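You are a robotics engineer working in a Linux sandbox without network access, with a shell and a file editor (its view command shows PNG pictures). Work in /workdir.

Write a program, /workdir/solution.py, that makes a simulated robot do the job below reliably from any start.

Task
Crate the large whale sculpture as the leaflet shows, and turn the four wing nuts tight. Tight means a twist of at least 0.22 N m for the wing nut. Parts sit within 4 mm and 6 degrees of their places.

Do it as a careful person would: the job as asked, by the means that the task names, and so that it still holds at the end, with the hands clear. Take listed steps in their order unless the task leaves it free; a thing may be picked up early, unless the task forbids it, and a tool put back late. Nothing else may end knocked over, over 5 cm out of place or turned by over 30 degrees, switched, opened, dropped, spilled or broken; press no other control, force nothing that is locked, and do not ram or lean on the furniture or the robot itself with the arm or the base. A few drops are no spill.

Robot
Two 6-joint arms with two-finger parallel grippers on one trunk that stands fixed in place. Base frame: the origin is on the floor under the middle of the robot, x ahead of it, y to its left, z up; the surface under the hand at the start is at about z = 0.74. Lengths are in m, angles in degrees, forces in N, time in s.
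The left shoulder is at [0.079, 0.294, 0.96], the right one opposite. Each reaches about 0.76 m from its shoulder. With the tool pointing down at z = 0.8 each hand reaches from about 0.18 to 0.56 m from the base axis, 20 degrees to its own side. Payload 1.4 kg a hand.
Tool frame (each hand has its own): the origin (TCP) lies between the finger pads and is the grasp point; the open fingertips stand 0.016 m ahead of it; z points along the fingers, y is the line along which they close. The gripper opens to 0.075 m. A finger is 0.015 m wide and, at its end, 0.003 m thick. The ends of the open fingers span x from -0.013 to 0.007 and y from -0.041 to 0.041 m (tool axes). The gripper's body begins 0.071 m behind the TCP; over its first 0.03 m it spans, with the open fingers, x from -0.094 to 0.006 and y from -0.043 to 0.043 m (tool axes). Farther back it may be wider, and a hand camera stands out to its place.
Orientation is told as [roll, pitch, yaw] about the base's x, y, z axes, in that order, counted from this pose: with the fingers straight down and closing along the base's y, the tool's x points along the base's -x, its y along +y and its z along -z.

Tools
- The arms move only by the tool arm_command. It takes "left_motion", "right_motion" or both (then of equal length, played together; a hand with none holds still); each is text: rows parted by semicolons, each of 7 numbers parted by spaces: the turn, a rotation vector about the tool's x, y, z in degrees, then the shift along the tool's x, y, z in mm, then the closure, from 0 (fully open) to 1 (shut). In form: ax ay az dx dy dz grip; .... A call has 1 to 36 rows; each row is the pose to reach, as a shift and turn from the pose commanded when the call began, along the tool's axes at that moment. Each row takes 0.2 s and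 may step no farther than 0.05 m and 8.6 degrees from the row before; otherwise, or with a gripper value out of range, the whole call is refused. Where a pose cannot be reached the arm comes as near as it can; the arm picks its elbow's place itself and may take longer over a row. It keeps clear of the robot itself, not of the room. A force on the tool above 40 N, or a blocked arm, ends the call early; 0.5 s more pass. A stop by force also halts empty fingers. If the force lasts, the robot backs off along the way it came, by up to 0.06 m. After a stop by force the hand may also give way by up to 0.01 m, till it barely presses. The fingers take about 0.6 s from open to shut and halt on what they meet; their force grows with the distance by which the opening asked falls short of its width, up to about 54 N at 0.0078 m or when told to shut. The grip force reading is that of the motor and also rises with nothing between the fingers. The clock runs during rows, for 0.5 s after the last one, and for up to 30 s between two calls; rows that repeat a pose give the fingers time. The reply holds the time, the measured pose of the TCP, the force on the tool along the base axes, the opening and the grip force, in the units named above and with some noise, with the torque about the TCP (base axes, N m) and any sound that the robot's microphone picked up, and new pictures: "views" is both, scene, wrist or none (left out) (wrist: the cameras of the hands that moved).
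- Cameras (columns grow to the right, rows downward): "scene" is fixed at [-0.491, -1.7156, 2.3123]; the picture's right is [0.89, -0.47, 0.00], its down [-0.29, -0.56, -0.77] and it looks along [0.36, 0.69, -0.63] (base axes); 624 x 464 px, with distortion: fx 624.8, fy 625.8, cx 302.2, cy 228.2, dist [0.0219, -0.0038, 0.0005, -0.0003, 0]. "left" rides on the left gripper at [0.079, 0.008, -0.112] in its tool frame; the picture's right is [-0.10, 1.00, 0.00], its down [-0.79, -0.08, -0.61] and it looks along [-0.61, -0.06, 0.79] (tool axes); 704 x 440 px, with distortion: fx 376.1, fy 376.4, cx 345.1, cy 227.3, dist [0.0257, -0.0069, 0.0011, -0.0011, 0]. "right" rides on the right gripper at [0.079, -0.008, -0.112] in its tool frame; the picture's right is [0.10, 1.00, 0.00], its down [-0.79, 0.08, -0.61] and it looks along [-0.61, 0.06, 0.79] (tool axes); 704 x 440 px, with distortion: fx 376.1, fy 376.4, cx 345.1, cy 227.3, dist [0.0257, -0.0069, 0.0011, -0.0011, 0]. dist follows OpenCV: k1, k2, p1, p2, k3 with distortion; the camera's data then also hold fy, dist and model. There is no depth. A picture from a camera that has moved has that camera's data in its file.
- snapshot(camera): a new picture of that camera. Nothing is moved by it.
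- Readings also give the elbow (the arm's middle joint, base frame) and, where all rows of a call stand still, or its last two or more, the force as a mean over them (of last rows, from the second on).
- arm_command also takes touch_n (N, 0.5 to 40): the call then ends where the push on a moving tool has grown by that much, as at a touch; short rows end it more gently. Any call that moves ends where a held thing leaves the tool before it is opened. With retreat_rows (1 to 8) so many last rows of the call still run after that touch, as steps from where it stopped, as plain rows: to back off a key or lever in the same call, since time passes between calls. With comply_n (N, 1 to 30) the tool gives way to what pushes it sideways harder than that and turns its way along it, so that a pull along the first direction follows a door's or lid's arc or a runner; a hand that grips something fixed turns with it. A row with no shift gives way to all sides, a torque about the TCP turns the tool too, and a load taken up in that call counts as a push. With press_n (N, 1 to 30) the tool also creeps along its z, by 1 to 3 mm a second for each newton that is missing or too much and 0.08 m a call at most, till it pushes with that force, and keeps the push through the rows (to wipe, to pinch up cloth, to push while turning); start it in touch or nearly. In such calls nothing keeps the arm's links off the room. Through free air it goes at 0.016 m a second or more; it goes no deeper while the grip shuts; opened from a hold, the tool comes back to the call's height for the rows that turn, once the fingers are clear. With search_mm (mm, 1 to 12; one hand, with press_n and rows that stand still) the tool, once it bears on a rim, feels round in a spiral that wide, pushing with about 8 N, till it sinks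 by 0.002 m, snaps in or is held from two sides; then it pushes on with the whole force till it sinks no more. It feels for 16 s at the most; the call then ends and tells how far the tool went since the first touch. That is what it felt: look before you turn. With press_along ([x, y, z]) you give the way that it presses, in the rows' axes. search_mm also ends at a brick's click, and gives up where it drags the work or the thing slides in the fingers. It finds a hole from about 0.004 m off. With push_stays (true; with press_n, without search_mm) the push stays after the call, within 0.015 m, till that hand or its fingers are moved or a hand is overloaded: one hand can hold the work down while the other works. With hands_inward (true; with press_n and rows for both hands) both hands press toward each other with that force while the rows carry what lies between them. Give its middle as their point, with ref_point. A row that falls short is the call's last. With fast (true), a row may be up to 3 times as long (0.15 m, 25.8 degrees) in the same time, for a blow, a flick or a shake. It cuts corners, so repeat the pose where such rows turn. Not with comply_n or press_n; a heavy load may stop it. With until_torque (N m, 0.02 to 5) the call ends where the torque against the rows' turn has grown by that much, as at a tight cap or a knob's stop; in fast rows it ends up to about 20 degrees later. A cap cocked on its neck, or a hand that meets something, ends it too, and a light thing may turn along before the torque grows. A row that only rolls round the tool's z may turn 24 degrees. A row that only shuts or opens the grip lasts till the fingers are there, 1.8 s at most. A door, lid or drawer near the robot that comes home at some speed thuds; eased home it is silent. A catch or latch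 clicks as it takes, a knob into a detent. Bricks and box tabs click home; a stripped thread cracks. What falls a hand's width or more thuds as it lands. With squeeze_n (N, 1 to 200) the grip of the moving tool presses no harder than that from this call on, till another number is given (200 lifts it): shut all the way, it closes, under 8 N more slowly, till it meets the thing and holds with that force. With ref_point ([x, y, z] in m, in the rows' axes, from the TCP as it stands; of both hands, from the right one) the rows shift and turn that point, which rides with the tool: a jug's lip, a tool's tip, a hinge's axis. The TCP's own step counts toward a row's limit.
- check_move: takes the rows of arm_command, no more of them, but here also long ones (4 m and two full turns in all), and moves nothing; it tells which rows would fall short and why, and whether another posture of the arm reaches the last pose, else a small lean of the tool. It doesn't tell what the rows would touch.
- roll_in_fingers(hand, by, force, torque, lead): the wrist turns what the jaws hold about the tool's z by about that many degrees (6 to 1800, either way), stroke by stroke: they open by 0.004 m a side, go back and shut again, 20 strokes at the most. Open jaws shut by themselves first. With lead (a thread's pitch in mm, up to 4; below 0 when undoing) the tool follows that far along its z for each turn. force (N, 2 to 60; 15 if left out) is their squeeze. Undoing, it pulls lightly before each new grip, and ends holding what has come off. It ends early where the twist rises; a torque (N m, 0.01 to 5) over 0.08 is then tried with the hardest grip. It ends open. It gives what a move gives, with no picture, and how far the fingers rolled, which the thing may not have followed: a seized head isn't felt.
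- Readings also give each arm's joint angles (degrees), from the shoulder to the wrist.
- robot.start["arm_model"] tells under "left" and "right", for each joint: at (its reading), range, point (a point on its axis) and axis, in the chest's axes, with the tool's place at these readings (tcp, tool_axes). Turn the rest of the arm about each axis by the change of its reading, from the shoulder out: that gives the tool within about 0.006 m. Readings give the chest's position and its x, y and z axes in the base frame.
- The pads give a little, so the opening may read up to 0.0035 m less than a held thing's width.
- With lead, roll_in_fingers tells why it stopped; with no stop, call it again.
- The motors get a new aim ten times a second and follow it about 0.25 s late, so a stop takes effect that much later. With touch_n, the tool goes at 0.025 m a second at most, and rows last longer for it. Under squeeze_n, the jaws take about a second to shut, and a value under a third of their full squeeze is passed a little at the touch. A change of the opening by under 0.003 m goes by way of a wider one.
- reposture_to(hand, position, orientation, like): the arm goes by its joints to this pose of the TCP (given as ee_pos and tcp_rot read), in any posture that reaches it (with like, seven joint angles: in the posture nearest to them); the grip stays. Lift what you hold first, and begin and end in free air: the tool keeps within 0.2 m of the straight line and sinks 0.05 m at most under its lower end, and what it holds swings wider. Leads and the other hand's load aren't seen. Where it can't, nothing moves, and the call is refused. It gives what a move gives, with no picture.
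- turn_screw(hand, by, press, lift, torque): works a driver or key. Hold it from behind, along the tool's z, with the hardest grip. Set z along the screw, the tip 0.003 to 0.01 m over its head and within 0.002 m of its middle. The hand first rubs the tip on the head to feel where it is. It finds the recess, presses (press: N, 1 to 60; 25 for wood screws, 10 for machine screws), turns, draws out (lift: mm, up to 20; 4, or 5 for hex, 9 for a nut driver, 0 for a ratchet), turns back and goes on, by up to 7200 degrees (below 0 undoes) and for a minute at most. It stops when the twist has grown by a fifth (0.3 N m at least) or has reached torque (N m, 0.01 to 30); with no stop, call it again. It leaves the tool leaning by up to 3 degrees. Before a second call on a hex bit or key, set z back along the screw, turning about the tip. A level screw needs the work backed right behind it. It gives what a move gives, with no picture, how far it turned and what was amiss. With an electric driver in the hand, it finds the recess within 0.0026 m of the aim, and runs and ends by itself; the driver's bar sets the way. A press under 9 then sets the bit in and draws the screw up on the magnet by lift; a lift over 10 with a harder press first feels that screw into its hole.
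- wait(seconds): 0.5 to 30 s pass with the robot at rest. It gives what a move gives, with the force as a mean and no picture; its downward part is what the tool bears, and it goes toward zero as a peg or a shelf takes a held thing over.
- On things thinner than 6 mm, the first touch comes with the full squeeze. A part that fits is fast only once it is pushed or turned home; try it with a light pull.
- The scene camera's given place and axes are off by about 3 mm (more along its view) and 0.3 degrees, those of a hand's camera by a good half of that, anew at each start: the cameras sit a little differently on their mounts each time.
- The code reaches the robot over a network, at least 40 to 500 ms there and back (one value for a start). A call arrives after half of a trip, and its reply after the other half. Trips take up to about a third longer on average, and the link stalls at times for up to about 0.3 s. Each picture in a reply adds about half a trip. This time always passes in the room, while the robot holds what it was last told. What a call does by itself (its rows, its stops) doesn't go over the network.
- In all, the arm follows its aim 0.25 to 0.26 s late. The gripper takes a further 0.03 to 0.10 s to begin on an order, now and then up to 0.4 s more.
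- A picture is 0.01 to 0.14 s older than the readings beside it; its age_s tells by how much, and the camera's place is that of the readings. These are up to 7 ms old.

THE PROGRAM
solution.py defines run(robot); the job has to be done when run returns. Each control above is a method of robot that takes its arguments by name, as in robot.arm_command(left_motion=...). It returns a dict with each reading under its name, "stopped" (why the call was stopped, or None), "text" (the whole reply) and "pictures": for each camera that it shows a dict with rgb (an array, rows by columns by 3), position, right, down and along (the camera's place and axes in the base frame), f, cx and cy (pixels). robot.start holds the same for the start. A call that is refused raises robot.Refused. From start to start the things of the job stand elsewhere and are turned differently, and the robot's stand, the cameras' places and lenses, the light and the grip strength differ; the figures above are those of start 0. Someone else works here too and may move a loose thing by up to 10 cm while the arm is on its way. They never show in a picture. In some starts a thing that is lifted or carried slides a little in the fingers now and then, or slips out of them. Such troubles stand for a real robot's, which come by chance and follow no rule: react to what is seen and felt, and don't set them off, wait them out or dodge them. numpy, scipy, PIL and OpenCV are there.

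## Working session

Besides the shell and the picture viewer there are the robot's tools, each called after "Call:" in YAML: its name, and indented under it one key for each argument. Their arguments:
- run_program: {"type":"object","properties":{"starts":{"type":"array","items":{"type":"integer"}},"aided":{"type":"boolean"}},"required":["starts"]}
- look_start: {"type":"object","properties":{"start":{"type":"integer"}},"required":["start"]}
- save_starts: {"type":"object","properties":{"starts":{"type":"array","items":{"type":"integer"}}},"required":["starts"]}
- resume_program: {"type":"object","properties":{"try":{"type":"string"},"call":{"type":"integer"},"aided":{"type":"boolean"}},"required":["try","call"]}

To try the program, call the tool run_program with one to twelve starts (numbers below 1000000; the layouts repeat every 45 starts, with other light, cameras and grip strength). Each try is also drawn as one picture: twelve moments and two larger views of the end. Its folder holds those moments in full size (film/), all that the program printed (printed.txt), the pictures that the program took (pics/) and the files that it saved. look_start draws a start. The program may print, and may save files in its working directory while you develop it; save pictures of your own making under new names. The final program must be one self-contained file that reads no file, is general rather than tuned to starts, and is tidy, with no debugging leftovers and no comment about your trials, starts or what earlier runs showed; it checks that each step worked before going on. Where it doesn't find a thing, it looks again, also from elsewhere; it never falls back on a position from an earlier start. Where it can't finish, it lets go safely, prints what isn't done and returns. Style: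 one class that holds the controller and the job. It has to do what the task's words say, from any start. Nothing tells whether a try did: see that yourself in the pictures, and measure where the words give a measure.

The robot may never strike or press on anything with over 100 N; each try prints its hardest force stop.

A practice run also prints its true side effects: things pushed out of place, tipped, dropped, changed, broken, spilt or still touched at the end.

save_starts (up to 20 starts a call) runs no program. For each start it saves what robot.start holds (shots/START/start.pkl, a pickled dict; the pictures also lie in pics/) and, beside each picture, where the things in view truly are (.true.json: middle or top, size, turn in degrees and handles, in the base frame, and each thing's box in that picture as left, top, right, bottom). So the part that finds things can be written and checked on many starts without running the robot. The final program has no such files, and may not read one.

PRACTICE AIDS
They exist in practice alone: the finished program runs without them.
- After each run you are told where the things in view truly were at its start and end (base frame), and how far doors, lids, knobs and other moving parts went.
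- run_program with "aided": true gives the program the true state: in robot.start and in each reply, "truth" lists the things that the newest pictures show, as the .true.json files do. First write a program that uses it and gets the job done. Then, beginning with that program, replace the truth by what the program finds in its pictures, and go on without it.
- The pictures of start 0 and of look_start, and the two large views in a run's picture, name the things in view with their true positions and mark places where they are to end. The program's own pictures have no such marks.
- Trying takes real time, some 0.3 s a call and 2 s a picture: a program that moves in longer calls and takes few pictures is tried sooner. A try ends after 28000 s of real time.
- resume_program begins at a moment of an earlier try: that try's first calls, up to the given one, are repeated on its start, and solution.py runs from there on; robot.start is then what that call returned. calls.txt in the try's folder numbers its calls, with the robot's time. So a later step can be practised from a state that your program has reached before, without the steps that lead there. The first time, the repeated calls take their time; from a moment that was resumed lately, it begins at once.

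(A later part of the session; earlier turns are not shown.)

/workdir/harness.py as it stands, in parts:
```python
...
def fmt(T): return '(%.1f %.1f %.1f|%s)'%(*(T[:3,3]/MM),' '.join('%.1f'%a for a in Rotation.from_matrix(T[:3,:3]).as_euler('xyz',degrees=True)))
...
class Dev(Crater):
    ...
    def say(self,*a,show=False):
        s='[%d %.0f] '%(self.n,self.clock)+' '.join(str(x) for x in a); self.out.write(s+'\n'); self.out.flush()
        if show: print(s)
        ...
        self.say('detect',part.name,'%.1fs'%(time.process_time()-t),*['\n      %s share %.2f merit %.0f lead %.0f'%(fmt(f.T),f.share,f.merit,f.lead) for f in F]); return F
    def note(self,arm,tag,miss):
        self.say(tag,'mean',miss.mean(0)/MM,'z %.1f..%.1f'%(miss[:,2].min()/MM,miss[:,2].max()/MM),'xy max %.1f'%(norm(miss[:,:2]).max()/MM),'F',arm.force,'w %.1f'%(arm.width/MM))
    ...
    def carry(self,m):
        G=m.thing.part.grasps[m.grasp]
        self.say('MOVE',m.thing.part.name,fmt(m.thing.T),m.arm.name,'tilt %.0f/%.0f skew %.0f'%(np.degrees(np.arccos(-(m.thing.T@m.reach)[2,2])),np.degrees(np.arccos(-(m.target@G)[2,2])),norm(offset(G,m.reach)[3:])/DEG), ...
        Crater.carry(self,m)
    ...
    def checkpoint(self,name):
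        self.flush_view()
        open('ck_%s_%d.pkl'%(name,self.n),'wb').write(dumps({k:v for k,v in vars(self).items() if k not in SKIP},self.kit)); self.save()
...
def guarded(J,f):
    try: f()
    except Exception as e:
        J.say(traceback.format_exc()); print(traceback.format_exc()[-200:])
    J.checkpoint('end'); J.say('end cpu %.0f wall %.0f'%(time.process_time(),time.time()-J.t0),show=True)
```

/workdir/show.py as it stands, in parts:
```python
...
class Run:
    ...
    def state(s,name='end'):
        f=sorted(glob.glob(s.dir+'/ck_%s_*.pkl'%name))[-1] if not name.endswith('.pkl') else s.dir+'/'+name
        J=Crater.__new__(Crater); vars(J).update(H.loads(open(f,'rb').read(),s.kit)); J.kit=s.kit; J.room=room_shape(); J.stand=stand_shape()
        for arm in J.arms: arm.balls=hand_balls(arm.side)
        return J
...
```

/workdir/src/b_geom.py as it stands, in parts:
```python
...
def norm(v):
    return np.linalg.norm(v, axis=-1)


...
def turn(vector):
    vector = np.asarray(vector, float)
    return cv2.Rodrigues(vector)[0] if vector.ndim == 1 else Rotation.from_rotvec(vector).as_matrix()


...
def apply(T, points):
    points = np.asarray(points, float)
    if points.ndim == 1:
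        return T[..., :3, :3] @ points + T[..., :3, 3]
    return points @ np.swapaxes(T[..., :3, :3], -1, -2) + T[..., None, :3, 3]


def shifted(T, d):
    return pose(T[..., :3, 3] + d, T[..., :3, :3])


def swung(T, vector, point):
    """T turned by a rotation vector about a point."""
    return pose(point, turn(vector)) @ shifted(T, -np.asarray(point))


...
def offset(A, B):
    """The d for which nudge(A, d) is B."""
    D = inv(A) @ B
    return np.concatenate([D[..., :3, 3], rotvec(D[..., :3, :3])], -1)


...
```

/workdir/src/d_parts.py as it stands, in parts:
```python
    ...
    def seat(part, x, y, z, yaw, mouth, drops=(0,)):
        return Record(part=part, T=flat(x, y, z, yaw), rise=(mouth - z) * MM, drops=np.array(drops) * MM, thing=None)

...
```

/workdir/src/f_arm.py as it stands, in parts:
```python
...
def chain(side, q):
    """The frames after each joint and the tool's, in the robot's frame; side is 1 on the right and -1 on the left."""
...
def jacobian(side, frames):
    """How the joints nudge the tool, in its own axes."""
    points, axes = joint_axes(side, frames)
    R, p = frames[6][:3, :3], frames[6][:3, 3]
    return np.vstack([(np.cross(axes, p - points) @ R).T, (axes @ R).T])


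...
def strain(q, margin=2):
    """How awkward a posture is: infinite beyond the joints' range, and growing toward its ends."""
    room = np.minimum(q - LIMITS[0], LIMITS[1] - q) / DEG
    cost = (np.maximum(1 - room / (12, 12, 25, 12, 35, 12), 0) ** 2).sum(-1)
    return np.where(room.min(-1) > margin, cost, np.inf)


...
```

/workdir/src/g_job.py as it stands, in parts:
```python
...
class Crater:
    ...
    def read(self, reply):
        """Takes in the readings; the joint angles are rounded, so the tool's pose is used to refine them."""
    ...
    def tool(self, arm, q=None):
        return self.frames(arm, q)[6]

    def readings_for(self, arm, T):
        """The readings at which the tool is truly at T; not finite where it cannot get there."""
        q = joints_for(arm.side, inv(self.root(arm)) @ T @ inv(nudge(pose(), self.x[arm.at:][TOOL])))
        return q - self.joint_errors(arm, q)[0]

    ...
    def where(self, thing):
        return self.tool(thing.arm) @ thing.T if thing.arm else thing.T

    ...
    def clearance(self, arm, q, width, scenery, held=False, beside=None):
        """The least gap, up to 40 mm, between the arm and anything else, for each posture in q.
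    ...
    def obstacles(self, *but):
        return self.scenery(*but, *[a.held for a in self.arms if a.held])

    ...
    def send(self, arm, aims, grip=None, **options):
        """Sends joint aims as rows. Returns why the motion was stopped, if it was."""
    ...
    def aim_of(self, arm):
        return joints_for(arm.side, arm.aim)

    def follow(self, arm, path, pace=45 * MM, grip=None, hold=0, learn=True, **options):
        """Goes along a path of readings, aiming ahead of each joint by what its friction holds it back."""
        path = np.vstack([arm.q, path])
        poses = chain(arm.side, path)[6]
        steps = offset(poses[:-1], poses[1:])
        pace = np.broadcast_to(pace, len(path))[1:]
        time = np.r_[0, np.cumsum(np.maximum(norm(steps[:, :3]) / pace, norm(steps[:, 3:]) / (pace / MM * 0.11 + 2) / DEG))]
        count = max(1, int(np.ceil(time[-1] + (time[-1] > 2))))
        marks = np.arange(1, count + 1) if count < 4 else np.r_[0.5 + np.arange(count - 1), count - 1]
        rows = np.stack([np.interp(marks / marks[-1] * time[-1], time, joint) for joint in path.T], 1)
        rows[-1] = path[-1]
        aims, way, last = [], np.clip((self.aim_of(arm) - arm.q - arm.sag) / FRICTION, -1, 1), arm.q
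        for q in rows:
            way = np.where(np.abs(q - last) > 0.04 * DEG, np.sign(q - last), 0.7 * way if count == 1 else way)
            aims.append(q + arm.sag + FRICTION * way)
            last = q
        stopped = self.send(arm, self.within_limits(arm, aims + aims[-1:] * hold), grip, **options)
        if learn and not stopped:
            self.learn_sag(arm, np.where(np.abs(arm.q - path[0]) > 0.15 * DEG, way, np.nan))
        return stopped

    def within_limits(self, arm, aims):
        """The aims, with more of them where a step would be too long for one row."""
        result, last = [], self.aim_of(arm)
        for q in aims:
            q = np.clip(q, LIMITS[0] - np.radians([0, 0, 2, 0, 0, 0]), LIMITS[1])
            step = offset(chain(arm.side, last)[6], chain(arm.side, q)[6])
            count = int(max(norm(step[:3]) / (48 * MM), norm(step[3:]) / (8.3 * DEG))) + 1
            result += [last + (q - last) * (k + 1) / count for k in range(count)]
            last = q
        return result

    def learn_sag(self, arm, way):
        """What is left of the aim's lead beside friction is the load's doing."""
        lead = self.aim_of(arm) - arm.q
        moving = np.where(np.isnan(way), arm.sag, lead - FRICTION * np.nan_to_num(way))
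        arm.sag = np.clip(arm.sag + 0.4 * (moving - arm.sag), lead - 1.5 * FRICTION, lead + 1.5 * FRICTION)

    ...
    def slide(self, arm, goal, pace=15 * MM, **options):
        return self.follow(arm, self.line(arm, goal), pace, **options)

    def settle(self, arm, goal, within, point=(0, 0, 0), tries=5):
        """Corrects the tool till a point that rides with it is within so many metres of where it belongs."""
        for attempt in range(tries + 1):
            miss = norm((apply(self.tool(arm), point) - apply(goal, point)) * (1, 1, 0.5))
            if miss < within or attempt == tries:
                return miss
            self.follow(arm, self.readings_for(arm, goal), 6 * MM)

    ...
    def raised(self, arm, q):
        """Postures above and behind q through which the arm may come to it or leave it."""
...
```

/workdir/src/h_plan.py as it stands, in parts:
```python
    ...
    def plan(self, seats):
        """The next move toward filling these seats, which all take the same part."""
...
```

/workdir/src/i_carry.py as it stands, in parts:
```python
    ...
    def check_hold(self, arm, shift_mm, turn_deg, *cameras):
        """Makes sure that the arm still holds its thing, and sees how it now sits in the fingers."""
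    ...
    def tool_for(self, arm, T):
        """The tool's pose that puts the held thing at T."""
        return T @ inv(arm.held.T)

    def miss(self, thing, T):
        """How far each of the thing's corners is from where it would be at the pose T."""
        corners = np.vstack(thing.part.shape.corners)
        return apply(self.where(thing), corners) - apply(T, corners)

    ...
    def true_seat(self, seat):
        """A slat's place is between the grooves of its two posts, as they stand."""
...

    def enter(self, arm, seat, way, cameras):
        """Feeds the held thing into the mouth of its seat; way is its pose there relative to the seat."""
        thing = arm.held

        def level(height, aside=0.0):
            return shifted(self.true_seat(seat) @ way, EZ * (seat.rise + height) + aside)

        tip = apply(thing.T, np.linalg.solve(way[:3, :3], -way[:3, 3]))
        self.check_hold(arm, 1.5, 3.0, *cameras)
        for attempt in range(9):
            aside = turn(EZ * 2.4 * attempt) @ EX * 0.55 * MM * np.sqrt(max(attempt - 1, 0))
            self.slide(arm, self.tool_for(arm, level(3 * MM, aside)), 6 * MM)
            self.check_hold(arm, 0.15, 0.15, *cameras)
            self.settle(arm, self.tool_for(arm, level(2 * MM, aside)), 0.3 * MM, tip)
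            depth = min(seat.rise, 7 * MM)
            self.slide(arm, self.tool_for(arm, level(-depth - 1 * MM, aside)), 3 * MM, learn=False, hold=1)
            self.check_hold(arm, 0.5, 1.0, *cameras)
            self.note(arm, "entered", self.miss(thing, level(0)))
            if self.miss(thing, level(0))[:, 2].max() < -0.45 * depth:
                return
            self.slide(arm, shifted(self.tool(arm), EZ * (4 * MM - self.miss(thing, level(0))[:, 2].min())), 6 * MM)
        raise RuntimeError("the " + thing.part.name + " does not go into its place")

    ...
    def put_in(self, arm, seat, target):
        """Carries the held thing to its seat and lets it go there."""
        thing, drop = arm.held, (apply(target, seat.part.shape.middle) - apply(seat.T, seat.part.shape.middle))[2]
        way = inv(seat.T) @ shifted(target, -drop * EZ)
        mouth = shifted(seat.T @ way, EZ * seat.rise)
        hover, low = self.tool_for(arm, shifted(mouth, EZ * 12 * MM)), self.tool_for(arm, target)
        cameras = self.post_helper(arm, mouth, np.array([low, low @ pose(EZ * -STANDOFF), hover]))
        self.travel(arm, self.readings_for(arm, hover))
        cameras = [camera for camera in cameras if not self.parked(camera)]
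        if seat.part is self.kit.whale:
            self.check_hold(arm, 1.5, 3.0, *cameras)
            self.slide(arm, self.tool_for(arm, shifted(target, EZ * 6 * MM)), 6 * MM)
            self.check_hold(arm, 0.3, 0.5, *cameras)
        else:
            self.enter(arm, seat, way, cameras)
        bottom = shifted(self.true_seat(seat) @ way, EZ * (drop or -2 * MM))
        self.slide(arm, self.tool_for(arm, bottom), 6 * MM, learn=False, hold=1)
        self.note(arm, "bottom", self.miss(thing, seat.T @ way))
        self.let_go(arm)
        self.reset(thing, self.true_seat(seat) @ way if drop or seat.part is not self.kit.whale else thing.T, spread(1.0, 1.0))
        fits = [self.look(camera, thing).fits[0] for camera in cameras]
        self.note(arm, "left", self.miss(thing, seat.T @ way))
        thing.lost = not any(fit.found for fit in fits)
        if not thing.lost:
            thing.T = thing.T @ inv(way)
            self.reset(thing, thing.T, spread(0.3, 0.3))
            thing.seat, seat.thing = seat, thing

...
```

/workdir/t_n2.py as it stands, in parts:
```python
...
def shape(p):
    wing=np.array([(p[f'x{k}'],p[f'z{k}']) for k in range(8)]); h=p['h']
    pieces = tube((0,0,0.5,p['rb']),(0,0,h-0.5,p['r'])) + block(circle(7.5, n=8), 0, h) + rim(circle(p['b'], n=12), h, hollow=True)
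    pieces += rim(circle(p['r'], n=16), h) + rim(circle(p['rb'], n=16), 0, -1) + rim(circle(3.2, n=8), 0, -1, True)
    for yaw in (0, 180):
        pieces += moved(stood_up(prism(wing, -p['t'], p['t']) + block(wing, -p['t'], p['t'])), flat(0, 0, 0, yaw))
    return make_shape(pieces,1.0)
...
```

Call:
resume_program:
  try: "012_start3"
  call: 27

```text
start 3: the program ran to its end; ended at 389 s after 110 calls; force stops 0; side effects: crate pallet is still touched; crate cradle is still touched; picture: runs/013_start3/film.png
truly, at the start (base frame, m): foam cradle middle [0.573, -0.148, 0.758], turned 25.0 degrees; foam cradle middle [0.555, -0.075, 0.758], turned 59.0 degrees; large whale sculpture middle [0.569, 0.064, 0.761], turned -169.0 degrees; corner post middle [0.287, -0.275, 0.787], turned 153.0 degrees; corner post middle [0.424, -0.353, 0.787], turned -130.0 degrees; corner post middle [0.517, -0.35, 0.787], turned 71.0 degrees; corner post middle [0.241, -0.424, 0.787], turned -150.0 degrees; long slat middle [0.344, 0.138, 0.768], turned 0.0 degrees; long slat middle [0.344, 0.104, 0.768], turned 0.0 degrees; long slat middle [0.344, 0.07, 0.768], turned 0.0 degrees; long slat middle [0.344, 0.036, 0.768], turned 0.0 degrees; short slat middle [0.375, 0.319, 0.768], turned -18.0 degrees; short slat middle [0.365, 0.287, 0.768], turned -18.0 degrees; short slat middle [0.354, 0.255, 0.768], turned -18.0 degrees; short slat middle [0.343, 0.223, 0.768], turned -18.0 degrees; crate lid middle [0.485, -0.54, 0.756], turned 2.0 degrees
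truly, at the end (base frame, m): foam cradle middle [0.573, -0.148, 0.758], turned 25.0 degrees; foam cradle middle [0.409, -0.142, 0.78], turned 1.0 degrees; large whale sculpture middle [0.569, 0.064, 0.761], turned -169.0 degrees; corner post middle [0.287, -0.275, 0.787], turned 153.0 degrees; corner post middle [0.424, -0.353, 0.787], turned -130.0 degrees; corner post middle [0.517, -0.35, 0.787], turned 71.0 degrees; corner post middle [0.241, -0.424, 0.787], turned -150.0 degrees; long slat middle [0.344, 0.138, 0.768], turned 0.0 degrees; long slat middle [0.344, 0.104, 0.768], turned 0.0 degrees; long slat middle [0.344, 0.07, 0.768], turned 0.0 degrees; long slat middle [0.344, 0.036, 0.768], turned 0.0 degrees; crate lid middle [0.485, -0.54, 0.756], turned 2.0 degrees; wing nut middle [0.269, -0.064, 0.749], turned -25.0 degrees; wing nut middle [0.232, -0.292, 0.749], turned 75.0 degrees; wing nut middle [0.269, -0.02, 0.749], turned 164.0 degrees; wing nut middle [0.208, -0.109, 0.749], turned 112.0 degrees
resumed /workdir/runs/012_start3/ck_survey_27.pkl 48.0 48.0
plain [0.84 0.78 1.12 0.16 0.16 0.16 0.13 0.19 0.17]
d1 [0.68 0.6  0.72 0.07 0.14 0.15 0.14 0.08 0.13]
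d2 [0.56 0.9  0.49 0.06 0.14 0.14 0.12 0.14 0.12]
d3 [0.66 0.92 0.36 0.05 0.11 0.13 0.21 0.08 0.13]
[-0.97  0.97  1.15] -> [ 0.58 -0.21 -3.83] 17.6s None
[ 1.13 -0.85 -0.03] -> [ 0.19 -0.12 -2.61] 17.3s None
[-0.75  2.11  0.83] -> [1.86 1.52 1.5 ] 17.0s None
[-1.67 -0.97  1.27] -> [ 1.61 -0.32 -2.09] 18.3s None
[ 0.95 -0.68 -0.67] -> [ 0.91 -1.16 -3.12] 17.4s None
[-1.05  0.05 -0.64] -> [-0.11 -0.33 -2.61] 17.7s None
[137 388] end cpu 7 wall 654
```

```bash
cd /workdir && grep -v "track\|^\[.*\(plain\|d[123]\) " runs/013_start3/trace.txt | grep -v "^left_\|^chest\|joint\|elbow" | cut -c1-260 | head -70; grep " d3 " runs/013_start3/trace.txt
```

```text
[31 58] settle 2.14 in 0
[34 62] settle 1.82 in 2
[35 62] grip w 15.4
[88 242] settle 1.34 in 2
[89 260] clock: 260.0
right_ee_pos: [0.39, -0.146, 0.7802]
right_tcp_rot: [0.2, -16.6, 1.6]
right_wrist_force: [-1.5, 2.2, 10.2]
right_mean force: [-2.32, -0.92, 9.25]
right_torque: [-0.11, 0.08, -0.16]
right_gripper_width: 0.0153
right_grip_force: 59.4
the right tool went since the first touch: [0.0007, -0.0002, 0.0002]
[92 263] up [ 0.6  -0.37 -3.4 ] [0.3 1.8 0.9]
[97 268] settle 1.43 in 2
[98 285] clock: 284.9
right_ee_pos: [0.3887, -0.1447, 0.78]
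right_tcp_rot: [-1.9, -18.9, 1.9]
right_wrist_force: [-1.8, -2.5, 7.7]
right_mean force: [-2.98, 0.92, 9.03]
right_torque: [0.09, -0.03, 0.17]
right_gripper_width: 0.0153
right_grip_force: 59.0
the right tool went since the first touch: [-0.0005, 0.0003, -0.0034]
[101 288] up [-0.11  0.08 -1.81] [ 0.3 -0.1  0.7]
[106 293] settle 0.78 in 2
[107 310] clock: 309.6
right_ee_pos: [0.3906, -0.1454, 0.7834]
right_tcp_rot: [2.9, -19.5, 0.9]
right_wrist_force: [-0.8, 2.7, 8.9]
right_mean force: [-1.1, -0.73, 9.38]
right_torque: [0.13, 0.12, -0.03]
right_gripper_width: 0.0153
right_grip_force: 59.2
the right tool went since the first touch: [0.0014, 0.0, -0.0003]
[110 312] up [-0.06 -1.03  1.74] [ 1.2  2.8 -0.4]
[115 317] settle 1.05 in 2
[116 335] clock: 335.2
right_ee_pos: [0.389, -0.147, 0.7802]
right_tcp_rot: [-2.6, -16.8, 2.3]
right_wrist_force: [-2.8, 0.6, 10.8]
right_mean force: [-1.05, 2.44, 8.98]
right_torque: [0.13, -0.03, -0.03]
right_gripper_width: 0.0153
right_grip_force: 58.9
the right tool went since the first touch: [0.0005, 0.0006, -0.0001]
[119 338] up [ 1.74 -0.27 -1.56] [-0.2  2.5  1.5]
[124 343] settle 2.26 in 2
[125 360] clock: 360.3
right_ee_pos: [0.3899, -0.1486, 0.7803]
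right_tcp_rot: [0.8, -15.7, 1.3]
right_wrist_force: [-0.5, 4.1, 8.3]
right_mean force: [-2.25, 2.36, 9.0]
right_torque: [0.01, -0.05, -0.03]
right_gripper_width: 0.0153
right_grip_force: 59.1
the right tool went since the first touch: [0.0001, -0.0007, -0.0012]
[128 363] up [ 0.65 -1.29 -2.7 ] [0.8 3.2 0.6]
[133 368] settle 3.00 in 2
[134 386] clock: 385.5
right_ee_pos: [0.389, -0.1478, 0.7801]
right_tcp_rot: [-1.0, -17.4, 2.2]
right_wrist_force: [-1.3, 4.0, 8.7]
right_mean force: [-1.09, 1.05, 9.16]
right_torque: [-0.04, -0.01, -0.05]
right_gripper_width: 0.0153
right_grip_force: 59.2
the right tool went since the first touch: [0.0007, -0.0003, 0.0]
[137 388] up [ 0.02 -0.4  -2.07] [2.6 5.3 0.3]
[137 388] end cpu 7 wall 654
[74 177] d3 [ 1.03 -0.5   0.03 -0.11  0.    0.06 -0.27 -0.24 -0.1 ]
[75 184] d3 [-0.48 -0.82 -0.41 -0.05 -0.02 -0.03  0.22 -0.1  -0.08]
[76 190] d3 [ 0.77  0.47  0.16  0.04  0.13 -0.2   0.1   0.02 -0.05]
[77 197] d3 [-0.93  1.72  0.04  0.09  0.05  0.05 -0.01  0.07  0.12]
[78 204] d3 [ 0.1   0.22 -0.68 -0.02  0.08  0.06 -0.23 -0.13 -0.15]
[79 211] d3 [-0.96 -0.59  0.21 -0.01 -0.21  0.14  0.22  0.08  0.2 ]
[80 218] d3 [ 0.37 -0.92  0.38  0.06  0.05 -0.18  0.28  0.04 -0.13]
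[81 224] d3 [ 0.77  0.07  0.59 -0.05 -0.13  0.18 -0.33 -0.07  0.02]
[82 231] d3 [ 0.34  0.71  0.06 -0.08  0.02 -0.07 -0.08  0.08  0.06]
[83 238] d3 [-0.49 -1.36 -0.05  0.   -0.01  0.09  0.19 -0.08 -0.17]
```

```bash
cd /workdir && ls runs/013_start3/*.pkl && python - <<'EOF'
import re
s=open('src/g_job.py').read()
old=s[s.index("    def follow("):s.index("    def within_limits(")]
new='''    def follow(self, arm, path, pace=45 * MM, grip=None, hold=0, **options):
        """Goes along a path of readings, at most pace a row."""
        path = np.vstack([arm.q, path])
        poses = chain(arm.side, path)[6]
        steps = offset(poses[:-1], poses[1:])
        pace = np.broadcast_to(pace, len(path))[1:]
        time = np.r_[0, np.cumsum(np.maximum(norm(steps[:, :3]) / pace, norm(steps[:, 3:]) / (pace / MM * 0.11 + 2) / DEG))]
        count = max(1, int(np.ceil(time[-1] + (time[-1] > 2))))
        marks = np.arange(1, count + 1) if count < 4 else np.r_[0.5 + np.arange(count - 1), count - 1]
        rows = np.stack([np.interp(marks / marks[-1] * time[-1], time, joint) for joint in path.T], 1)
        rows[-1] = path[-1]
        return self.drive(arm, rows, grip, hold, **options)

    def drive(self, arm, rows, grip=None, hold=0, push=None, **options):
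        """Goes through readings, one a row, aiming ahead of each joint by what its friction holds it back.
        push holds the force and torque, about the TCP, that the hand is to bear on something with in each row."""
        aims, first, way = [], arm.q, np.clip((self.aim_of(arm) - arm.q - arm.sag) / FRICTION, -1, 1)
        for last, q in zip([first, *rows], rows):
            way = np.where(np.abs(q - last) > 0.04 * DEG, np.sign(q - last), 0.7 * way if len(rows) == 1 else way)
            aims.append(q + arm.sag + FRICTION * way)
        if push is not None:
            for k, wrench in enumerate(np.broadcast_to(push, (len(rows), 6))):
                frames = self.frames(arm, rows[k])
                aims[k] = aims[k] + (wrench.reshape(2, 3) @ frames[6][:3, :3]).ravel() @ jacobian(arm.side, frames) / STIFFNESS
        stopped = self.send(arm, self.within_limits(arm, aims + aims[-1:] * hold), grip, **options)
        if push is None and not stopped:
            self.learn_sag(arm, np.where(np.abs(arm.q - first) > 0.15 * DEG, way, np.nan))
        return stopped

'''
s=s.replace(old,new); open('src/g_job.py','w').write(s)
s=open('src/i_carry.py').read()
s=s.replace("learn=False","push=0.0"); open('src/i_carry.py','w').write(s)
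EOF
cat > solution.py <<'EOF'
import sys
sys.path.insert(0,'/workdir')
from harness import *
def scrub(J,arm,mouth,radius,force,n,per,sink,rock=0):
    k=np.arange(1,n+1)/n; a=np.arange(n)*2*np.pi/per
    r=radius*np.minimum(1,0.3+k)*np.minimum(1,(1-k)*8)
    d=np.c_[r*np.cos(a),r*np.sin(a),np.maximum(1-6*k,-sink*k)]*MM
    T=shifted(mouth,d)
    if rock: T=np.array([swung(t,rock*DEG*min(1,(1-kk)*5)*np.array([np.cos(0.37*x),np.sin(0.37*x),0]),t[:3,3]) for t,x,kk in zip(T,a,k)])
    tools=T@inv(arm.held.T)
    F=np.outer(force*k,-EZ); W=np.c_[F,np.cross(mouth[:3,3]-tools[:,:3,3],F)]
    J.drive(arm,J.readings_for(arm,tools),push=W)
def run(robot):
    J=Dev(robot,resume=glob.glob('/workdir/runs/013_start3/ck_hover_*.pkl')[0])
    def job():
        arm=J.right; thing=arm.held; seat=J.steps['cradles'][0]; mouth=shifted(seat.T,EZ*seat.rise)
        for P in [(0,4,6,8,2),(1.5,4,24,8,2),(2.5,4,32,10,2),(2.5,2,32,10,2),(2.5,7,32,10,2)]:
            out=[]
            for k,(dx,dy) in enumerate([(0,0),(1,0),(0,1),(-1,0),(0,-1),(1.5,1.5),(-1.5,1.5),(0,0)]):
                m=shifted(mouth,np.array([dx,dy,0])*MM)
                J.settle(arm,J.tool_for(arm,shifted(m,EZ*3*MM)),1.0*MM,tries=1)
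                b=J.miss(thing,mouth).mean(0)/MM
                scrub(J,arm,m,*P)
                e=J.miss(thing,mouth).mean(0)/MM; J.say(P,(dx,dy),b,'->',e,arm.force); out.append(e[2])
                J.slide(arm,J.tool_for(arm,shifted(mouth,EZ*6*MM)),3*MM,push=0.0)
                J.slide(arm,J.tool_for(arm,shifted(mouth,EZ*3*MM)),3*MM)
            J.check_hold(arm,0.5,1,arm,J.left)
            print(P,np.array(out))
    guarded(J,job)
EOF
```

```text
runs/013_start3/ck_end_137.pkl
runs/013_start3/ck_hover_43.pkl
runs/013_start3/log.pkl
```

Call:
resume_program:
  try: "013_start3"
  call: 43

```text
start 3: the program ran to its end; ended at 428 s after 163 calls; force stops 0; side effects: crate cradle is still touched; picture: runs/014_start3/film.png
truly, at the start (base frame, m): foam cradle middle [0.573, -0.148, 0.758], turned 25.0 degrees; foam cradle middle [0.555, -0.075, 0.758], turned 59.0 degrees; large whale sculpture middle [0.569, 0.064, 0.761], turned -169.0 degrees; corner post middle [0.287, -0.275, 0.787], turned 153.0 degrees; corner post middle [0.424, -0.353, 0.787], turned -130.0 degrees; corner post middle [0.517, -0.35, 0.787], turned 71.0 degrees; corner post middle [0.241, -0.424, 0.787], turned -150.0 degrees; long slat middle [0.344, 0.138, 0.768], turned 0.0 degrees; long slat middle [0.344, 0.104, 0.768], turned 0.0 degrees; long slat middle [0.344, 0.07, 0.768], turned 0.0 degrees; long slat middle [0.344, 0.036, 0.768], turned 0.0 degrees; short slat middle [0.375, 0.319, 0.768], turned -18.0 degrees; short slat middle [0.365, 0.287, 0.768], turned -18.0 degrees; short slat middle [0.354, 0.255, 0.768], turned -18.0 degrees; short slat middle [0.343, 0.223, 0.768], turned -18.0 degrees; crate lid middle [0.485, -0.54, 0.756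], turned 2.0 degrees
truly, at the end (base frame, m): foam cradle middle [0.573, -0.148, 0.758], turned 25.0 degrees; foam cradle middle [0.409, -0.142, 0.786], turned 0.0 degrees; large whale sculpture middle [0.569, 0.064, 0.761], turned -169.0 degrees; corner post middle [0.287, -0.275, 0.787], turned 153.0 degrees; corner post middle [0.424, -0.353, 0.787], turned -130.0 degrees; corner post middle [0.517, -0.35, 0.787], turned 71.0 degrees; corner post middle [0.241, -0.424, 0.787], turned -150.0 degrees; long slat middle [0.344, 0.138, 0.768], turned 0.0 degrees; long slat middle [0.344, 0.104, 0.768], turned 0.0 degrees; long slat middle [0.344, 0.07, 0.768], turned 0.0 degrees; long slat middle [0.344, 0.036, 0.768], turned 0.0 degrees; crate lid middle [0.485, -0.54, 0.756], turned 2.0 degrees; wing nut middle [0.269, -0.064, 0.749], turned -25.0 degrees; wing nut middle [0.232, -0.292, 0.749], turned 75.0 degrees; wing nut middle [0.269, -0.02, 0.749], turned 164.0 degrees; wing nut middle [0.208, -0.109, 0.749], turned 112.0 degrees
resumed /workdir/runs/013_start3/ck_hover_43.pkl 77.6 77.6
(0, 4, 6, 8, 2) [-3.54 -3.65 -3.73  0.34  0.3  -3.66  0.31  0.41]
(1.5, 4, 24, 8, 2) [-3.92 -3.97  0.24  0.1   0.13  0.42  0.59  0.36]
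(2.5, 4, 32, 10, 2) [-3.23  1.03  0.91 -2.88  0.94  0.71  0.88  0.73]
(2.5, 2, 32, 10, 2) [ 0.42 -3.88  0.68 -3.41  0.73  0.56  0.86 -3.42]
(2.5, 7, 32, 10, 2) [-3.6  -3.86 -3.71  0.27  0.71 -3.9   0.43 -3.66]
[206 428] end cpu 4 wall 761
```

```bash
cd /workdir && grep -v "settle" runs/014_start3/trace.txt | cut -c1-200
```

```text
[45 81] (0, 4, 6, 8, 2) (0, 0) [-0.21  0.28  3.75] -> [-0.12 -0.41 -3.54] [-0.8  0.5  5.9]
[49 86] (0, 4, 6, 8, 2) (1, 0) [ 1.05 -0.12  2.78] -> [-0.   -0.54 -3.65] [0.3 1.  5.9]
[53 91] (0, 4, 6, 8, 2) (0, 1) [-0.63 -0.02  2.38] -> [-0.62  0.63 -3.73] [ 0.  -0.9  6.5]
[57 96] (0, 4, 6, 8, 2) (-1, 0) [-2.22 -0.11  2.23] -> [-2.2  -0.82  0.34] [-3.2 -1.   7.3]
[61 101] (0, 4, 6, 8, 2) (0, -1) [ 0.13 -0.53  2.31] -> [-0.79 -1.06  0.3 ] [-1.1  0.1  7.9]
[65 105] (0, 4, 6, 8, 2) (1.5, 1.5) [0.95 1.1  2.01] -> [-0.81  0.73 -3.66] [-1.  -1.6  6.5]
[69 110] (0, 4, 6, 8, 2) (-1.5, 1.5) [-0.99  0.57  2.42] -> [-1.02  2.19  0.31] [-0.7 -2.1  7.8]
[72 114] (0, 4, 6, 8, 2) (0, 0) [ 0.77 -0.2   3.77] -> [-0.16  0.64  0.41] [-1.2 -0.3  9.1]
[75 117]   track right base ok share 0.96 seen 403 sur 3 [-0.6   0.71 -0.    0.05  0.01  0.07]
[75 117]   track right cradle ok share 0.83 seen 40 sur 1 [ 0.38 -0.08  0.02  0.11 -0.25 -0.13]
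[76 118]   track left base ok share 0.97 seen 364 sur 3 [ 0.02  0.18 -0.03 -0.01  0.02  0.05]
[76 118]   track left cradle ok share 0.91 seen 52 sur 5 [-0.3   0.11 -0.33 -0.09 -0.04 -0.07]
[77 123] (1.5, 4, 24, 8, 2) (0, 0) [ 0.43 -0.7   2.57] -> [-0.74  0.57 -3.92] [-0.5 -0.8  4. ]
[80 131] (1.5, 4, 24, 8, 2) (1, 0) [0.49 0.3  2.78] -> [-0.57  0.33 -3.97] [ 0.2 -0.7  3.4]
[84 140] (1.5, 4, 24, 8, 2) (0, 1) [-0.59  0.44  2.4 ] -> [0.65 1.74 0.24] [-2.5 -1.   4.8]
[88 148] (1.5, 4, 24, 8, 2) (-1, 0) [-0.94  0.26  2.74] -> [-2.23  0.5   0.1 ] [-1.4 -1.6  5.8]
[92 156] (1.5, 4, 24, 8, 2) (0, -1) [-0.27 -0.57  2.55] -> [-0.53 -0.7   0.13] [-2.1 -1.2  6.7]
[96 164] (1.5, 4, 24, 8, 2) (1.5, 1.5) [-0.51  0.1   2.13] -> [2.87 2.48 0.42] [ 0.  -1.1  6.7]
[100 173] (1.5, 4, 24, 8, 2) (-1.5, 1.5) [-0.05  1.17  3.38] -> [-0.62  3.53  0.59] [-0.4 -1.   5. ]
[103 180] (1.5, 4, 24, 8, 2) (0, 0) [ 0.12 -0.04  4.86] -> [1.25 1.65 0.36] [-1.3 -1.6  5. ]
[106 183]   track right base ok share 0.96 seen 385 sur 2 [-0.19 -0.6  -0.45  0.    0.08 -0.08]
[106 183]   track right cradle ok share 0.85 seen 40 sur 0 [ 0.22  0.03  0.19  0.04 -0.02 -0.08]
[107 184]   track left base ok share 0.96 seen 364 sur 11 [ 0.27  0.27 -0.17 -0.    0.01  0.05]
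[107 184]   track left cradle ok share 0.91 seen 54 sur 1 [-0.08  0.05 -0.17 -0.02  0.14  0.04]
[109 192] (2.5, 4, 32, 10, 2) (0, 0) [2.09 0.47 3.61] -> [-0.46  1.26 -3.23] [2.4 0.5 2.6]
[113 203] (2.5, 4, 32, 10, 2) (1, 0) [0.78 0.08 3.31] -> [1.75 2.37 1.03] [1.3 0.1 5.5]
[117 212] (2.5, 4, 32, 10, 2) (0, 1) [0.44 2.05 1.38] -> [0.91 2.62 0.91] [1.4 0.4 5.4]
[121 222] (2.5, 4, 32, 10, 2) (-1, 0) [-0.78  0.28  2.93] -> [-0.75  1.27 -2.88] [1.3 0.7 1.1]
[125 232] (2.5, 4, 32, 10, 2) (0, -1) [ 0.61 -1.44  4.17] -> [-0.25 -0.21  0.94] [ 0.2 -0.2  5.4]
[129 242] (2.5, 4, 32, 10, 2) (1.5, 1.5) [0.24 1.64 2.79] -> [1.46 3.79 0.71] [ 0.  -0.4  3.3]
[133 252] (2.5, 4, 32, 10, 2) (-1.5, 1.5) [0.15 2.3  4.19] -> [-1.66  4.35  0.88] [1.3 0.1 6. ]
[137 262] (2.5, 4, 32, 10, 2) (0, 0) [0.78 0.18 3.61] -> [0.97 1.92 0.73] [ 1.4 -0.5  5.2]
[140 264]   track right base ok share 0.96 seen 393 sur 2 [ 0.26 -0.44  0.36  0.05 -0.05 -0.13]
[140 264]   track right cradle ok share 0.86 seen 40 sur 0 [ 0.15  0.03  0.1   0.03 -0.2  -0.06]
[141 265]   track left base ok share 0.95 seen 362 sur 7 [ 0.2   0.09 -0.02 -0.    0.    0.03]
[141 265]   track left cradle ok share 0.93 seen 52 sur 1 [-0.02  0.05 -0.19 -0.03  0.02  0.02]
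[143 273] (2.5, 2, 32, 10, 2) (0, 0) [-0.24  0.25  2.22] -> [1.06 2.47 0.42] [1.8 0.1 3.7]
[147 283] (2.5, 2, 32, 10, 2) (1, 0) [-0.04 -0.6   1.68] -> [-0.39  1.25 -3.88] [1.6 1.2 1.5]
[150 293] (2.5, 2, 32, 10, 2) (0, 1) [0.12 0.37 3.39] -> [1.04 2.94 0.68] [1.1 0.2 3.2]
[154 302] (2.5, 2, 32, 10, 2) (-1, 0) [-2.53 -0.16  1.62] -> [-0.67  1.36 -3.41] [2.3 0.8 0.2]
[157 312] (2.5, 2, 32, 10, 2) (0, -1) [-0.3  -0.26  3.58] -> [2.13 1.51 0.73] [1.4 1.2 1.2]
[161 322] (2.5, 2, 32, 10, 2) (1.5, 1.5) [-0.01  1.14  2.07] -> [3.35 3.87 0.56] [1.3 0.8 1.1]
[165 332] (2.5, 2, 32, 10, 2) (-1.5, 1.5) [-0.93  0.87  3.64] -> [0.91 4.03 0.86] [2.  0.7 2.5]
[169 342] (2.5, 2, 32, 10, 2) (0, 0) [0.87 1.48 3.46] -> [-0.67  1.8  -3.42] [ 0.9  0.6 -0.3]
[172 345]   track right base ok share 0.97 seen 386 sur 0 [-0.27  0.07 -0.16 -0.    0.02  0.01]
[172 345]   track right cradle ok share 0.84 seen 40 sur 0 [ 0.11  0.02  0.04  0.03 -0.02 -0.05]
[173 346]   track left base ok share 0.96 seen 362 sur 3 [ 0.08  0.03  0.07 -0.   -0.01  0.01]
[173 346]   track left cradle ok share 0.95 seen 52 sur 1 [-0.2   0.01  0.03 -0.12 -0.12 -0.1 ]
[175 354] (2.5, 7, 32, 10, 2) (0, 0) [-0.15  0.74  2.43] -> [-1.19  1.53 -3.6 ] [ 0.9 -0.1  4.7]
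[178 364] (2.5, 7, 32, 10, 2) (1, 0) [0.27 0.26 2.88] -> [-1.21  1.52 -3.86] [0.8 1.4 5.1]
[182 374] (2.5, 7, 32, 10, 2) (0, 1) [0.15 0.84 2.7 ] -> [-1.05  1.05 -3.71] [1.4 0.3 5.1]
[186 384] (2.5, 7, 32, 10, 2) (-1, 0) [-0.38  0.57  2.93] -> [-1.59  0.48  0.27] [1.3 0.7 8.6]
[190 394] (2.5, 7, 32, 10, 2) (0, -1) [ 0.03 -2.17  1.69] -> [2.4  0.16 0.71] [2.  0.4 6.7]
[194 404] (2.5, 7, 32, 10, 2) (1.5, 1.5) [1.2  1.25 1.94] -> [-0.85  0.93 -3.9 ] [ 1.5 -0.5  5.3]
[198 414] (2.5, 7, 32, 10, 2) (-1.5, 1.5) [-2.33  1.29  2.41] -> [-1.14  4.03  0.43] [2.2 0.1 8.4]
[202 424] (2.5, 7, 32, 10, 2) (0, 0) [-0.1   0.76  3.82] -> [-1.22  1.24 -3.66] [1.7 0.7 6. ]
[205 427]   track right base ok share 0.96 seen 398 sur 0 [-0.08  0.21  0.06  0.04 -0.    0.01]
[205 427]   track right cradle ok share 0.87 seen 40 sur 1 [ 0.29 -0.18 -0.12  0.12  0.07 -0.28]
[206 428]   track left base ok share 0.95 seen 363 sur 4 [ 0.08  0.02  0.04  0.   -0.01  0.  ]
[206 428]   track left cradle ok share 0.92 seen 53 sur 3 [-0.15  0.06 -0.16 -0.07 -0.25 -0.08]
[206 428] end cpu 4 wall 761
```

```bash
cd /workdir && python - <<'EOF'
s=open('src/i_carry.py').read()
old=s[s.index("    def enter("):s.index("    def note(")]
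new='''    def bear_down(self, arm, poses, forces, **options):
        """Takes the held thing through poses, one a row, bearing down on its middle with these forces."""
        tools, down = self.tool_for(arm, poses), np.outer(forces, -EZ)
        lever = apply(poses, arm.held.part.shape.middle) - tools[:, :3, 3]
        return self.drive(arm, self.readings_for(arm, tools), push=np.c_[down, np.cross(lever, down)], **options)

    def enter(self, arm, seat, way, cameras):
        """Feeds the held thing into the mouth of its seat; way is its pose there relative to the seat.
        The joints stick and slip by more than the parts' play, so the thing is set down lightly till it goes in."""
        thing, lead = arm.held, np.zeros(3)
        self.check_hold(arm, 1.5, 3.0, *cameras)
        self.slide(arm, self.tool_for(arm, shifted(self.true_seat(seat) @ way, EZ * (seat.rise + 4 * MM))), 6 * MM)
        self.check_hold(arm, 0.15, 0.15, *cameras)
        for attempt in range(40):
            mouth = shifted(self.true_seat(seat) @ way, EZ * seat.rise)
            aside = turn(EZ * 2.4 * attempt) @ EX * 0.3 * MM * np.sqrt(max(attempt - 2, 0) % 20)
            heights = np.outer((4, 4, 2.7, 1.4, 0, -1.2, -2.4, -3, -3), EZ * MM)
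            poses = shifted(mouth, aside + lead + heights)
            poses[0] = shifted(self.where(thing), EZ * (3 * MM - self.miss(thing, mouth)[:, 2].min()))
            self.bear_down(arm, poses, np.array([0, 0, 0, 0, 0, 0.3, 0.6, 1, 1]) * 3)
            miss = self.miss(thing, mouth)
            self.note(arm, "peck", miss)
            lead = np.clip(lead - 0.35 * (miss.mean(0) - aside) * (1, 1, 0), -3 * MM, 3 * MM)
            if miss[:, 2].mean() < -1.5 * MM or attempt % 4 == 3:
                self.check_hold(arm, 0.5, 1.0, *cameras)
                self.note(arm, "entered", self.miss(thing, mouth))
                if self.miss(thing, mouth)[:, 2].max() < -1.2 * MM:
                    return
        raise RuntimeError("the " + thing.part.name + " does not go into its place")

'''
s=s.replace(old,new)
old=s[s.index("        bottom = shifted(self.true_seat(seat) @ way"):s.index('        self.note(arm, "bottom"')]
new='''        top = self.miss(thing, seat.T @ way)[:, 2].mean()
        heights = np.r_[np.linspace(top, drop, 2 + int(abs(top - drop) / (5 * MM)))[1:], drop, drop, drop]
        forces = np.r_[np.zeros(len(heights) - 3), 1.5, 3, 3] * (drop < 1 * MM)
        self.bear_down(arm, shifted(self.true_seat(seat) @ way, np.outer(heights, EZ)), forces)
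'''
s=s.replace(old,new)
open('src/i_carry.py','w').write(s)
EOF
cat > solution.py <<'EOF'
import sys
sys.path.insert(0,'/workdir')
from harness import *
def run(robot):
    J=Dev(robot,resume='/workdir/runs/012_start8/ck_posts_260.pkl')
    def job():
        for name in ('lower slats','upper slats','lid'):
          for part in (J.kit.long,J.kit.short,J.kit.lid):
            seats=[s for s in J.steps[name] if s.part is part]
            for _ in range(2*len(seats)+2):
                op=[s for s in seats if not s.thing]
                if not op: break
                m=J.plan(op); J.carry(m); J.checkpoint(name[:3])
                J.say('done',m.thing.part.name,fmt(m.thing.T),'lost' if m.thing.lost else '',show=True)
                if m.thing.lost: return
    guarded(J,job)
EOF
```

```text
(no output)
```

Call:
resume_program:
  try: "012_start8"
  call: 260

```text
start 8: the program ran to its end; ended at 509 s after 12 calls; force stops 0; side effects: crate slat long is still touched; picture: runs/015_start8/film.png
truly, at the start (base frame, m): foam cradle middle [0.561, 0.03, 0.758], turned 168.0 degrees; foam cradle middle [0.53, -0.169, 0.758], turned 77.0 degrees; large whale sculpture middle [0.601, 0.342, 0.761], turned -160.0 degrees; corner post middle [0.434, -0.201, 0.787], turned -114.0 degrees; corner post middle [0.34, -0.238, 0.787], turned 93.0 degrees; corner post middle [0.579, -0.341, 0.787], turned -77.0 degrees; corner post middle [0.61, -0.145, 0.787], turned 56.0 degrees; long slat middle [0.323, 0.275, 0.768], turned 0.0 degrees; long slat middle [0.323, 0.241, 0.768], turned 0.0 degrees; long slat middle [0.323, 0.207, 0.768], turned 0.0 degrees; long slat middle [0.323, 0.173, 0.768], turned 0.0 degrees; short slat middle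 [0.411, 0.459, 0.768], turned -5.0 degrees; short slat middle [0.408, 0.425, 0.768], turned -5.0 degrees; short slat middle [0.406, 0.392, 0.768], turned -5.0 degrees; short slat middle [0.403, 0.358, 0.768], turned -5.0 degrees; crate lid middle [0.369, -0.463, 0.756], turned -179.0 degrees
truly, at the end (base frame, m): foam cradle middle [0.409, -0.076, 0.779], turned -180.0 degrees; foam cradle middle [0.409, 0.01, 0.779], turned 0.0 degrees; large whale sculpture middle [0.409, -0.014, 0.801], turned -90.0 degrees; corner post middle [0.346, 0.106, 0.808], turned -89.0 degrees; corner post middle [0.346, -0.13, 0.808], turned -2.0 degrees; corner post middle [0.472, -0.13, 0.808], turned 91.0 degrees; corner post middle [0.472, 0.106, 0.808], turned 179.0 degrees; long slat middle [0.323, 0.275, 0.768], turned 0.0 degrees; long slat middle [0.323, 0.241, 0.768], turned 0.0 degrees; long slat middle [0.321, 0.207, 0.787], turned 0.0 degrees; long slat middle [0.323, 0.173, 0.768], turned 0.0 degrees; short slat middle [0.411, 0.459, 0.768], turned -5.0 degrees; short slat middle [0.408, 0.425, 0.768], turned -5.0 degrees; short slat middle [0.406, 0.392, 0.768], turned -5.0 degrees; short slat middle [0.403, 0.358, 0.768], turned -5.0 degrees; crate lid middle [0.369, -0.463, 0.756], turned -179.0 degrees
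resumed /workdir/runs/012_start8/ck_posts_260.pkl 482.7 482.7
^^^^^^^^^^^^^^^^^^^^^^^^^^^^^^^^
  File "all.py", line 1296, in route
    raise RuntimeError("there is no clear way for the " + arm.name + " arm")
RuntimeError: there is no clear way for the left arm

[272 509] end cpu 3 wall 27
```

```bash
cd /workdir && cat runs/015_start8/trace.txt | cut -c1-200; python show.py 015_start8 261-272 3 0.7
```

```text
[260 483] MOVE long slat (-86.0 218.4 -21.2|-0.6 -0.1 0.1) left tilt 1/0 skew 0 pinch [ 0.  0. 30.] cost 0.3 seat (-63.0 0.0 0.0|0.0 0.0 -90.0)
[263 492]   track left base ok share 0.91 seen 250 sur 1 [ 1.2  -0.05  0.64 -0.08 -0.13  0.11]
[263 492]   track left post ok share 0.92 seen 153 sur 16 [ 0.    0.05 -0.55  0.51 -0.08  0.73]
[263 492]   track left post ok share 0.71 seen 16 sur 0 [-0.   -0.01  0.   -0.06  0.02 -0.01]
[263 492]   track left long slat ok share 1.00 seen 108 sur 0 [ 1.17  0.62  0.02 -0.   -0.02 -0.18]
[263 492]   track left long rack ok share 1.00 seen 90 sur 4 [ 1.4   1.09  1.01  0.13 -0.05 -0.25]
[263 492]   track left nut ok share 0.91 seen 74 sur 0 [ 0.07 -0.46 -0.02  0.02 -0.01  0.13]
[263 492]   track left long slat ok share 0.99 seen 117 sur 0 [ 0.44  0.34 -0.04  0.01 -0.01 -0.19]
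[263 492]   track left long slat ok share 0.99 seen 106 sur 0 [ 1.05  0.57 -0.03 -0.01  0.   -0.18]
[263 492]   track left long slat ok share 1.00 seen 66 sur 0 [ 0.79  0.79 -0.02 -0.02 -0.01 -0.14]
[263 492]   track left short slat ok share 0.93 seen 79 sur 2 [ 0.79 -0.33 -0.15 -0.02  0.02 -0.09]
[265 495]   track left base ok share 0.94 seen 155 sur 1 [ 0.56 -0.11  0.76 -0.05 -0.12  0.05]
[265 495]   track left post ok share 0.83 seen 186 sur 21 [ 0.64  0.78 -0.6   0.14 -0.01  0.84]
[265 495]   track left long slat ok share 0.90 seen 114 sur 0 [ 0.11  0.12  0.07 -0.03 -0.13 -0.17]
[265 495] settle 0.36 in 0
[267 498] settle 0.63 in 1
[268 499] grip w 7.1
[270 502]   track left base ok share 0.94 seen 129 sur 1 [-0.51 -0.04 -0.05 -0.01  0.05 -0.02]
[270 502]   track left post ok share 0.88 seen 159 sur 4 [ 0.31  0.27  0.02  0.11 -0.13  0.27]
[270 502]   track left long slat ok share 1.00 seen 33 sur 0 [ 0.33  0.03 -0.23 -0.04 -0.68  0.08]
[272 509] Traceback (most recent call last):
  File "all.py", line 1310, in travel
    path, gaps = self.route(arm, goal, max(arm.width, width or 0))
                 ~~~~~~~~~~^^^^^^^^^^^^^^^^^^^^^^^^^^^^^^^^^^^^^^^
  File "all.py", line 1296, in route
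    raise RuntimeError("there is no clear way for the " + arm.name + " arm")
RuntimeError: there is no clear way for the left arm

During handling of the above exception, another exception occurred:

Traceback (most recent call last):
  File "/workdir/harness.py", line 70, in guarded
    try: f()
         ~^^
  File "solution.py", line 13, in job
    m=J.plan(op); J.carry(m); J.checkpoint(name[:3])
                  ~~~~~~~^^^
  File "/workdir/harness.py", line 60, in carry
    Crater.carry(self,m)
    ~~~~~~~~~~~~^^^^^^^^
  File "all.py", line 1845, in carry
    self.put_in(move.arm, move.seat, move.target)
    ~~~~~~~~~~~^^^^^^^^^^^^^^^^^^^^^^^^^^^^^^^^^^
  File "all.py", line 1807, in put_in
    self.travel(arm, self.readings_for(arm, hover))
    ~~~~~~~~~~~^^^^^^^^^^^^^^^^^^^^^^^^^^^^^^^^^^^^
  File "all.py", line 1315, in travel
    path, gaps = self.route(arm, goal, max(arm.width, width or 0))
                 ~~~~~~~~~~^^^^^^^^^^^^^^^^^^^^^^^^^^^^^^^^^^^^^^^
  File "all.py", line 1296, in route
    raise RuntimeError("there is no clear way for the " + arm.name + " arm")
RuntimeError: there is no clear way for the left arm

[272 509] end cpu 3 wall 27
```

View /workdir/tmp/a.png

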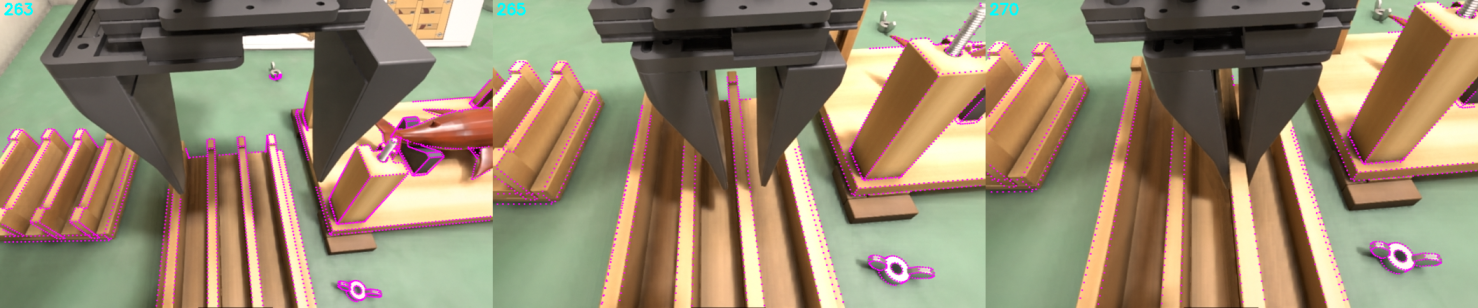

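```bash
cd /workdir && cat > t_r.py <<'EOF'
from show import *
R=Run('015_start8'); J=R.state(); arm=J.left; seat=J.steps['lower slats'][1]
th=arm.held
print(fmt(J.where(th)), arm.q/DEG, J.right.q/DEG)
for tw in th.part.twins:
    T=shifted(seat.T@tw,EZ*(seat.rise+0.012)); q=J.readings_for(arm,J.tool_for(arm,T)); print(fmt(T),q/DEG,strain(q))
    if np.isfinite(strain(q)):
        sc=J.obstacles()
        print('ends',J.clearance(arm,np.array([arm.q,q]),arm.width,sc,True)/MM)
        for a in J.raised(arm,arm.q):
            print(' up',fmt(J.tool(arm,a)),J.clearance(arm,arm.q+np.outer(np.linspace(0,1,12),a-arm.q),arm.width,sc,True)/MM)
        for a in J.raised(arm,q):
            print(' dn',fmt(J.tool(arm,a)),J.clearance(arm,q+np.outer(np.linspace(0,1,12),a-q),arm.width,sc,True)/MM)
            b=J.raised(arm,arm.q)[-1]; print('    mid',J.clearance(arm,b+np.outer(np.linspace(0,1,12),a-b),arm.width,sc,True)/MM)
EOF
python t_r.py
```

```text
(-86.1 219.6 -2.2|-0.7 -1.1 -0.3) [ 16.88  22.47 122.51  33.65  88.73  17.59] [ -8.61 -22.48 105.59  80.38  89.51  -0.59]
(-63.0 0.0 102.2|0.0 0.0 90.0) [ 43.85  27.37  88.04  62.64  88.75 134.86] inf
(-63.0 0.0 102.2|0.0 0.0 -90.0) [ 51.53  43.31  62.19  73.93  89.72 -37.48] 0.0
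ends [6.3  5.33]
 up (-90.2 220.0 82.7|-179.4 0.4 179.6) [ 6.3  10.74 15.21 19.7  22.56 23.38 25.31 25.62 25.62 25.65 25.69 25.68]
 up (-90.1 220.0 142.7|-179.4 0.4 179.6) [ 6.3  15.7  22.29 24.69 24.38 24.97 31.63 40.   40.   40.   40.   40.  ]
 dn (-90.0 33.1 187.2|180.0 -0.7 89.9) [ 5.33  2.88  0.39  5.13  9.8  14.42 18.97 23.46 27.76 32.12 36.41 40.  ]
    mid [40.   40.   30.82 34.79 21.11 25.03 28.89 32.56 36.03 39.31 37.89 40.  ]
 dn (-143.8 92.3 247.2|180.0 -0.7 89.9) [ 5.33  3.13 15.08 26.49 37.53 40.   40.   40.   40.   40.   40.   40.  ]
    mid [40.   40.   38.92 35.93 37.1  40.   40.   40.   40.   40.   40.   40.  ]
(-63.0 0.0 146.2|180.0 0.0 90.0) [  44.25  112.35   51.61 -164.85   89.93   46.82] inf
(-63.0 -0.0 146.2|-180.0 0.0 -90.0) [  52.16  126.6    13.08 -141.45   91.02 -141.1 ] inf
```

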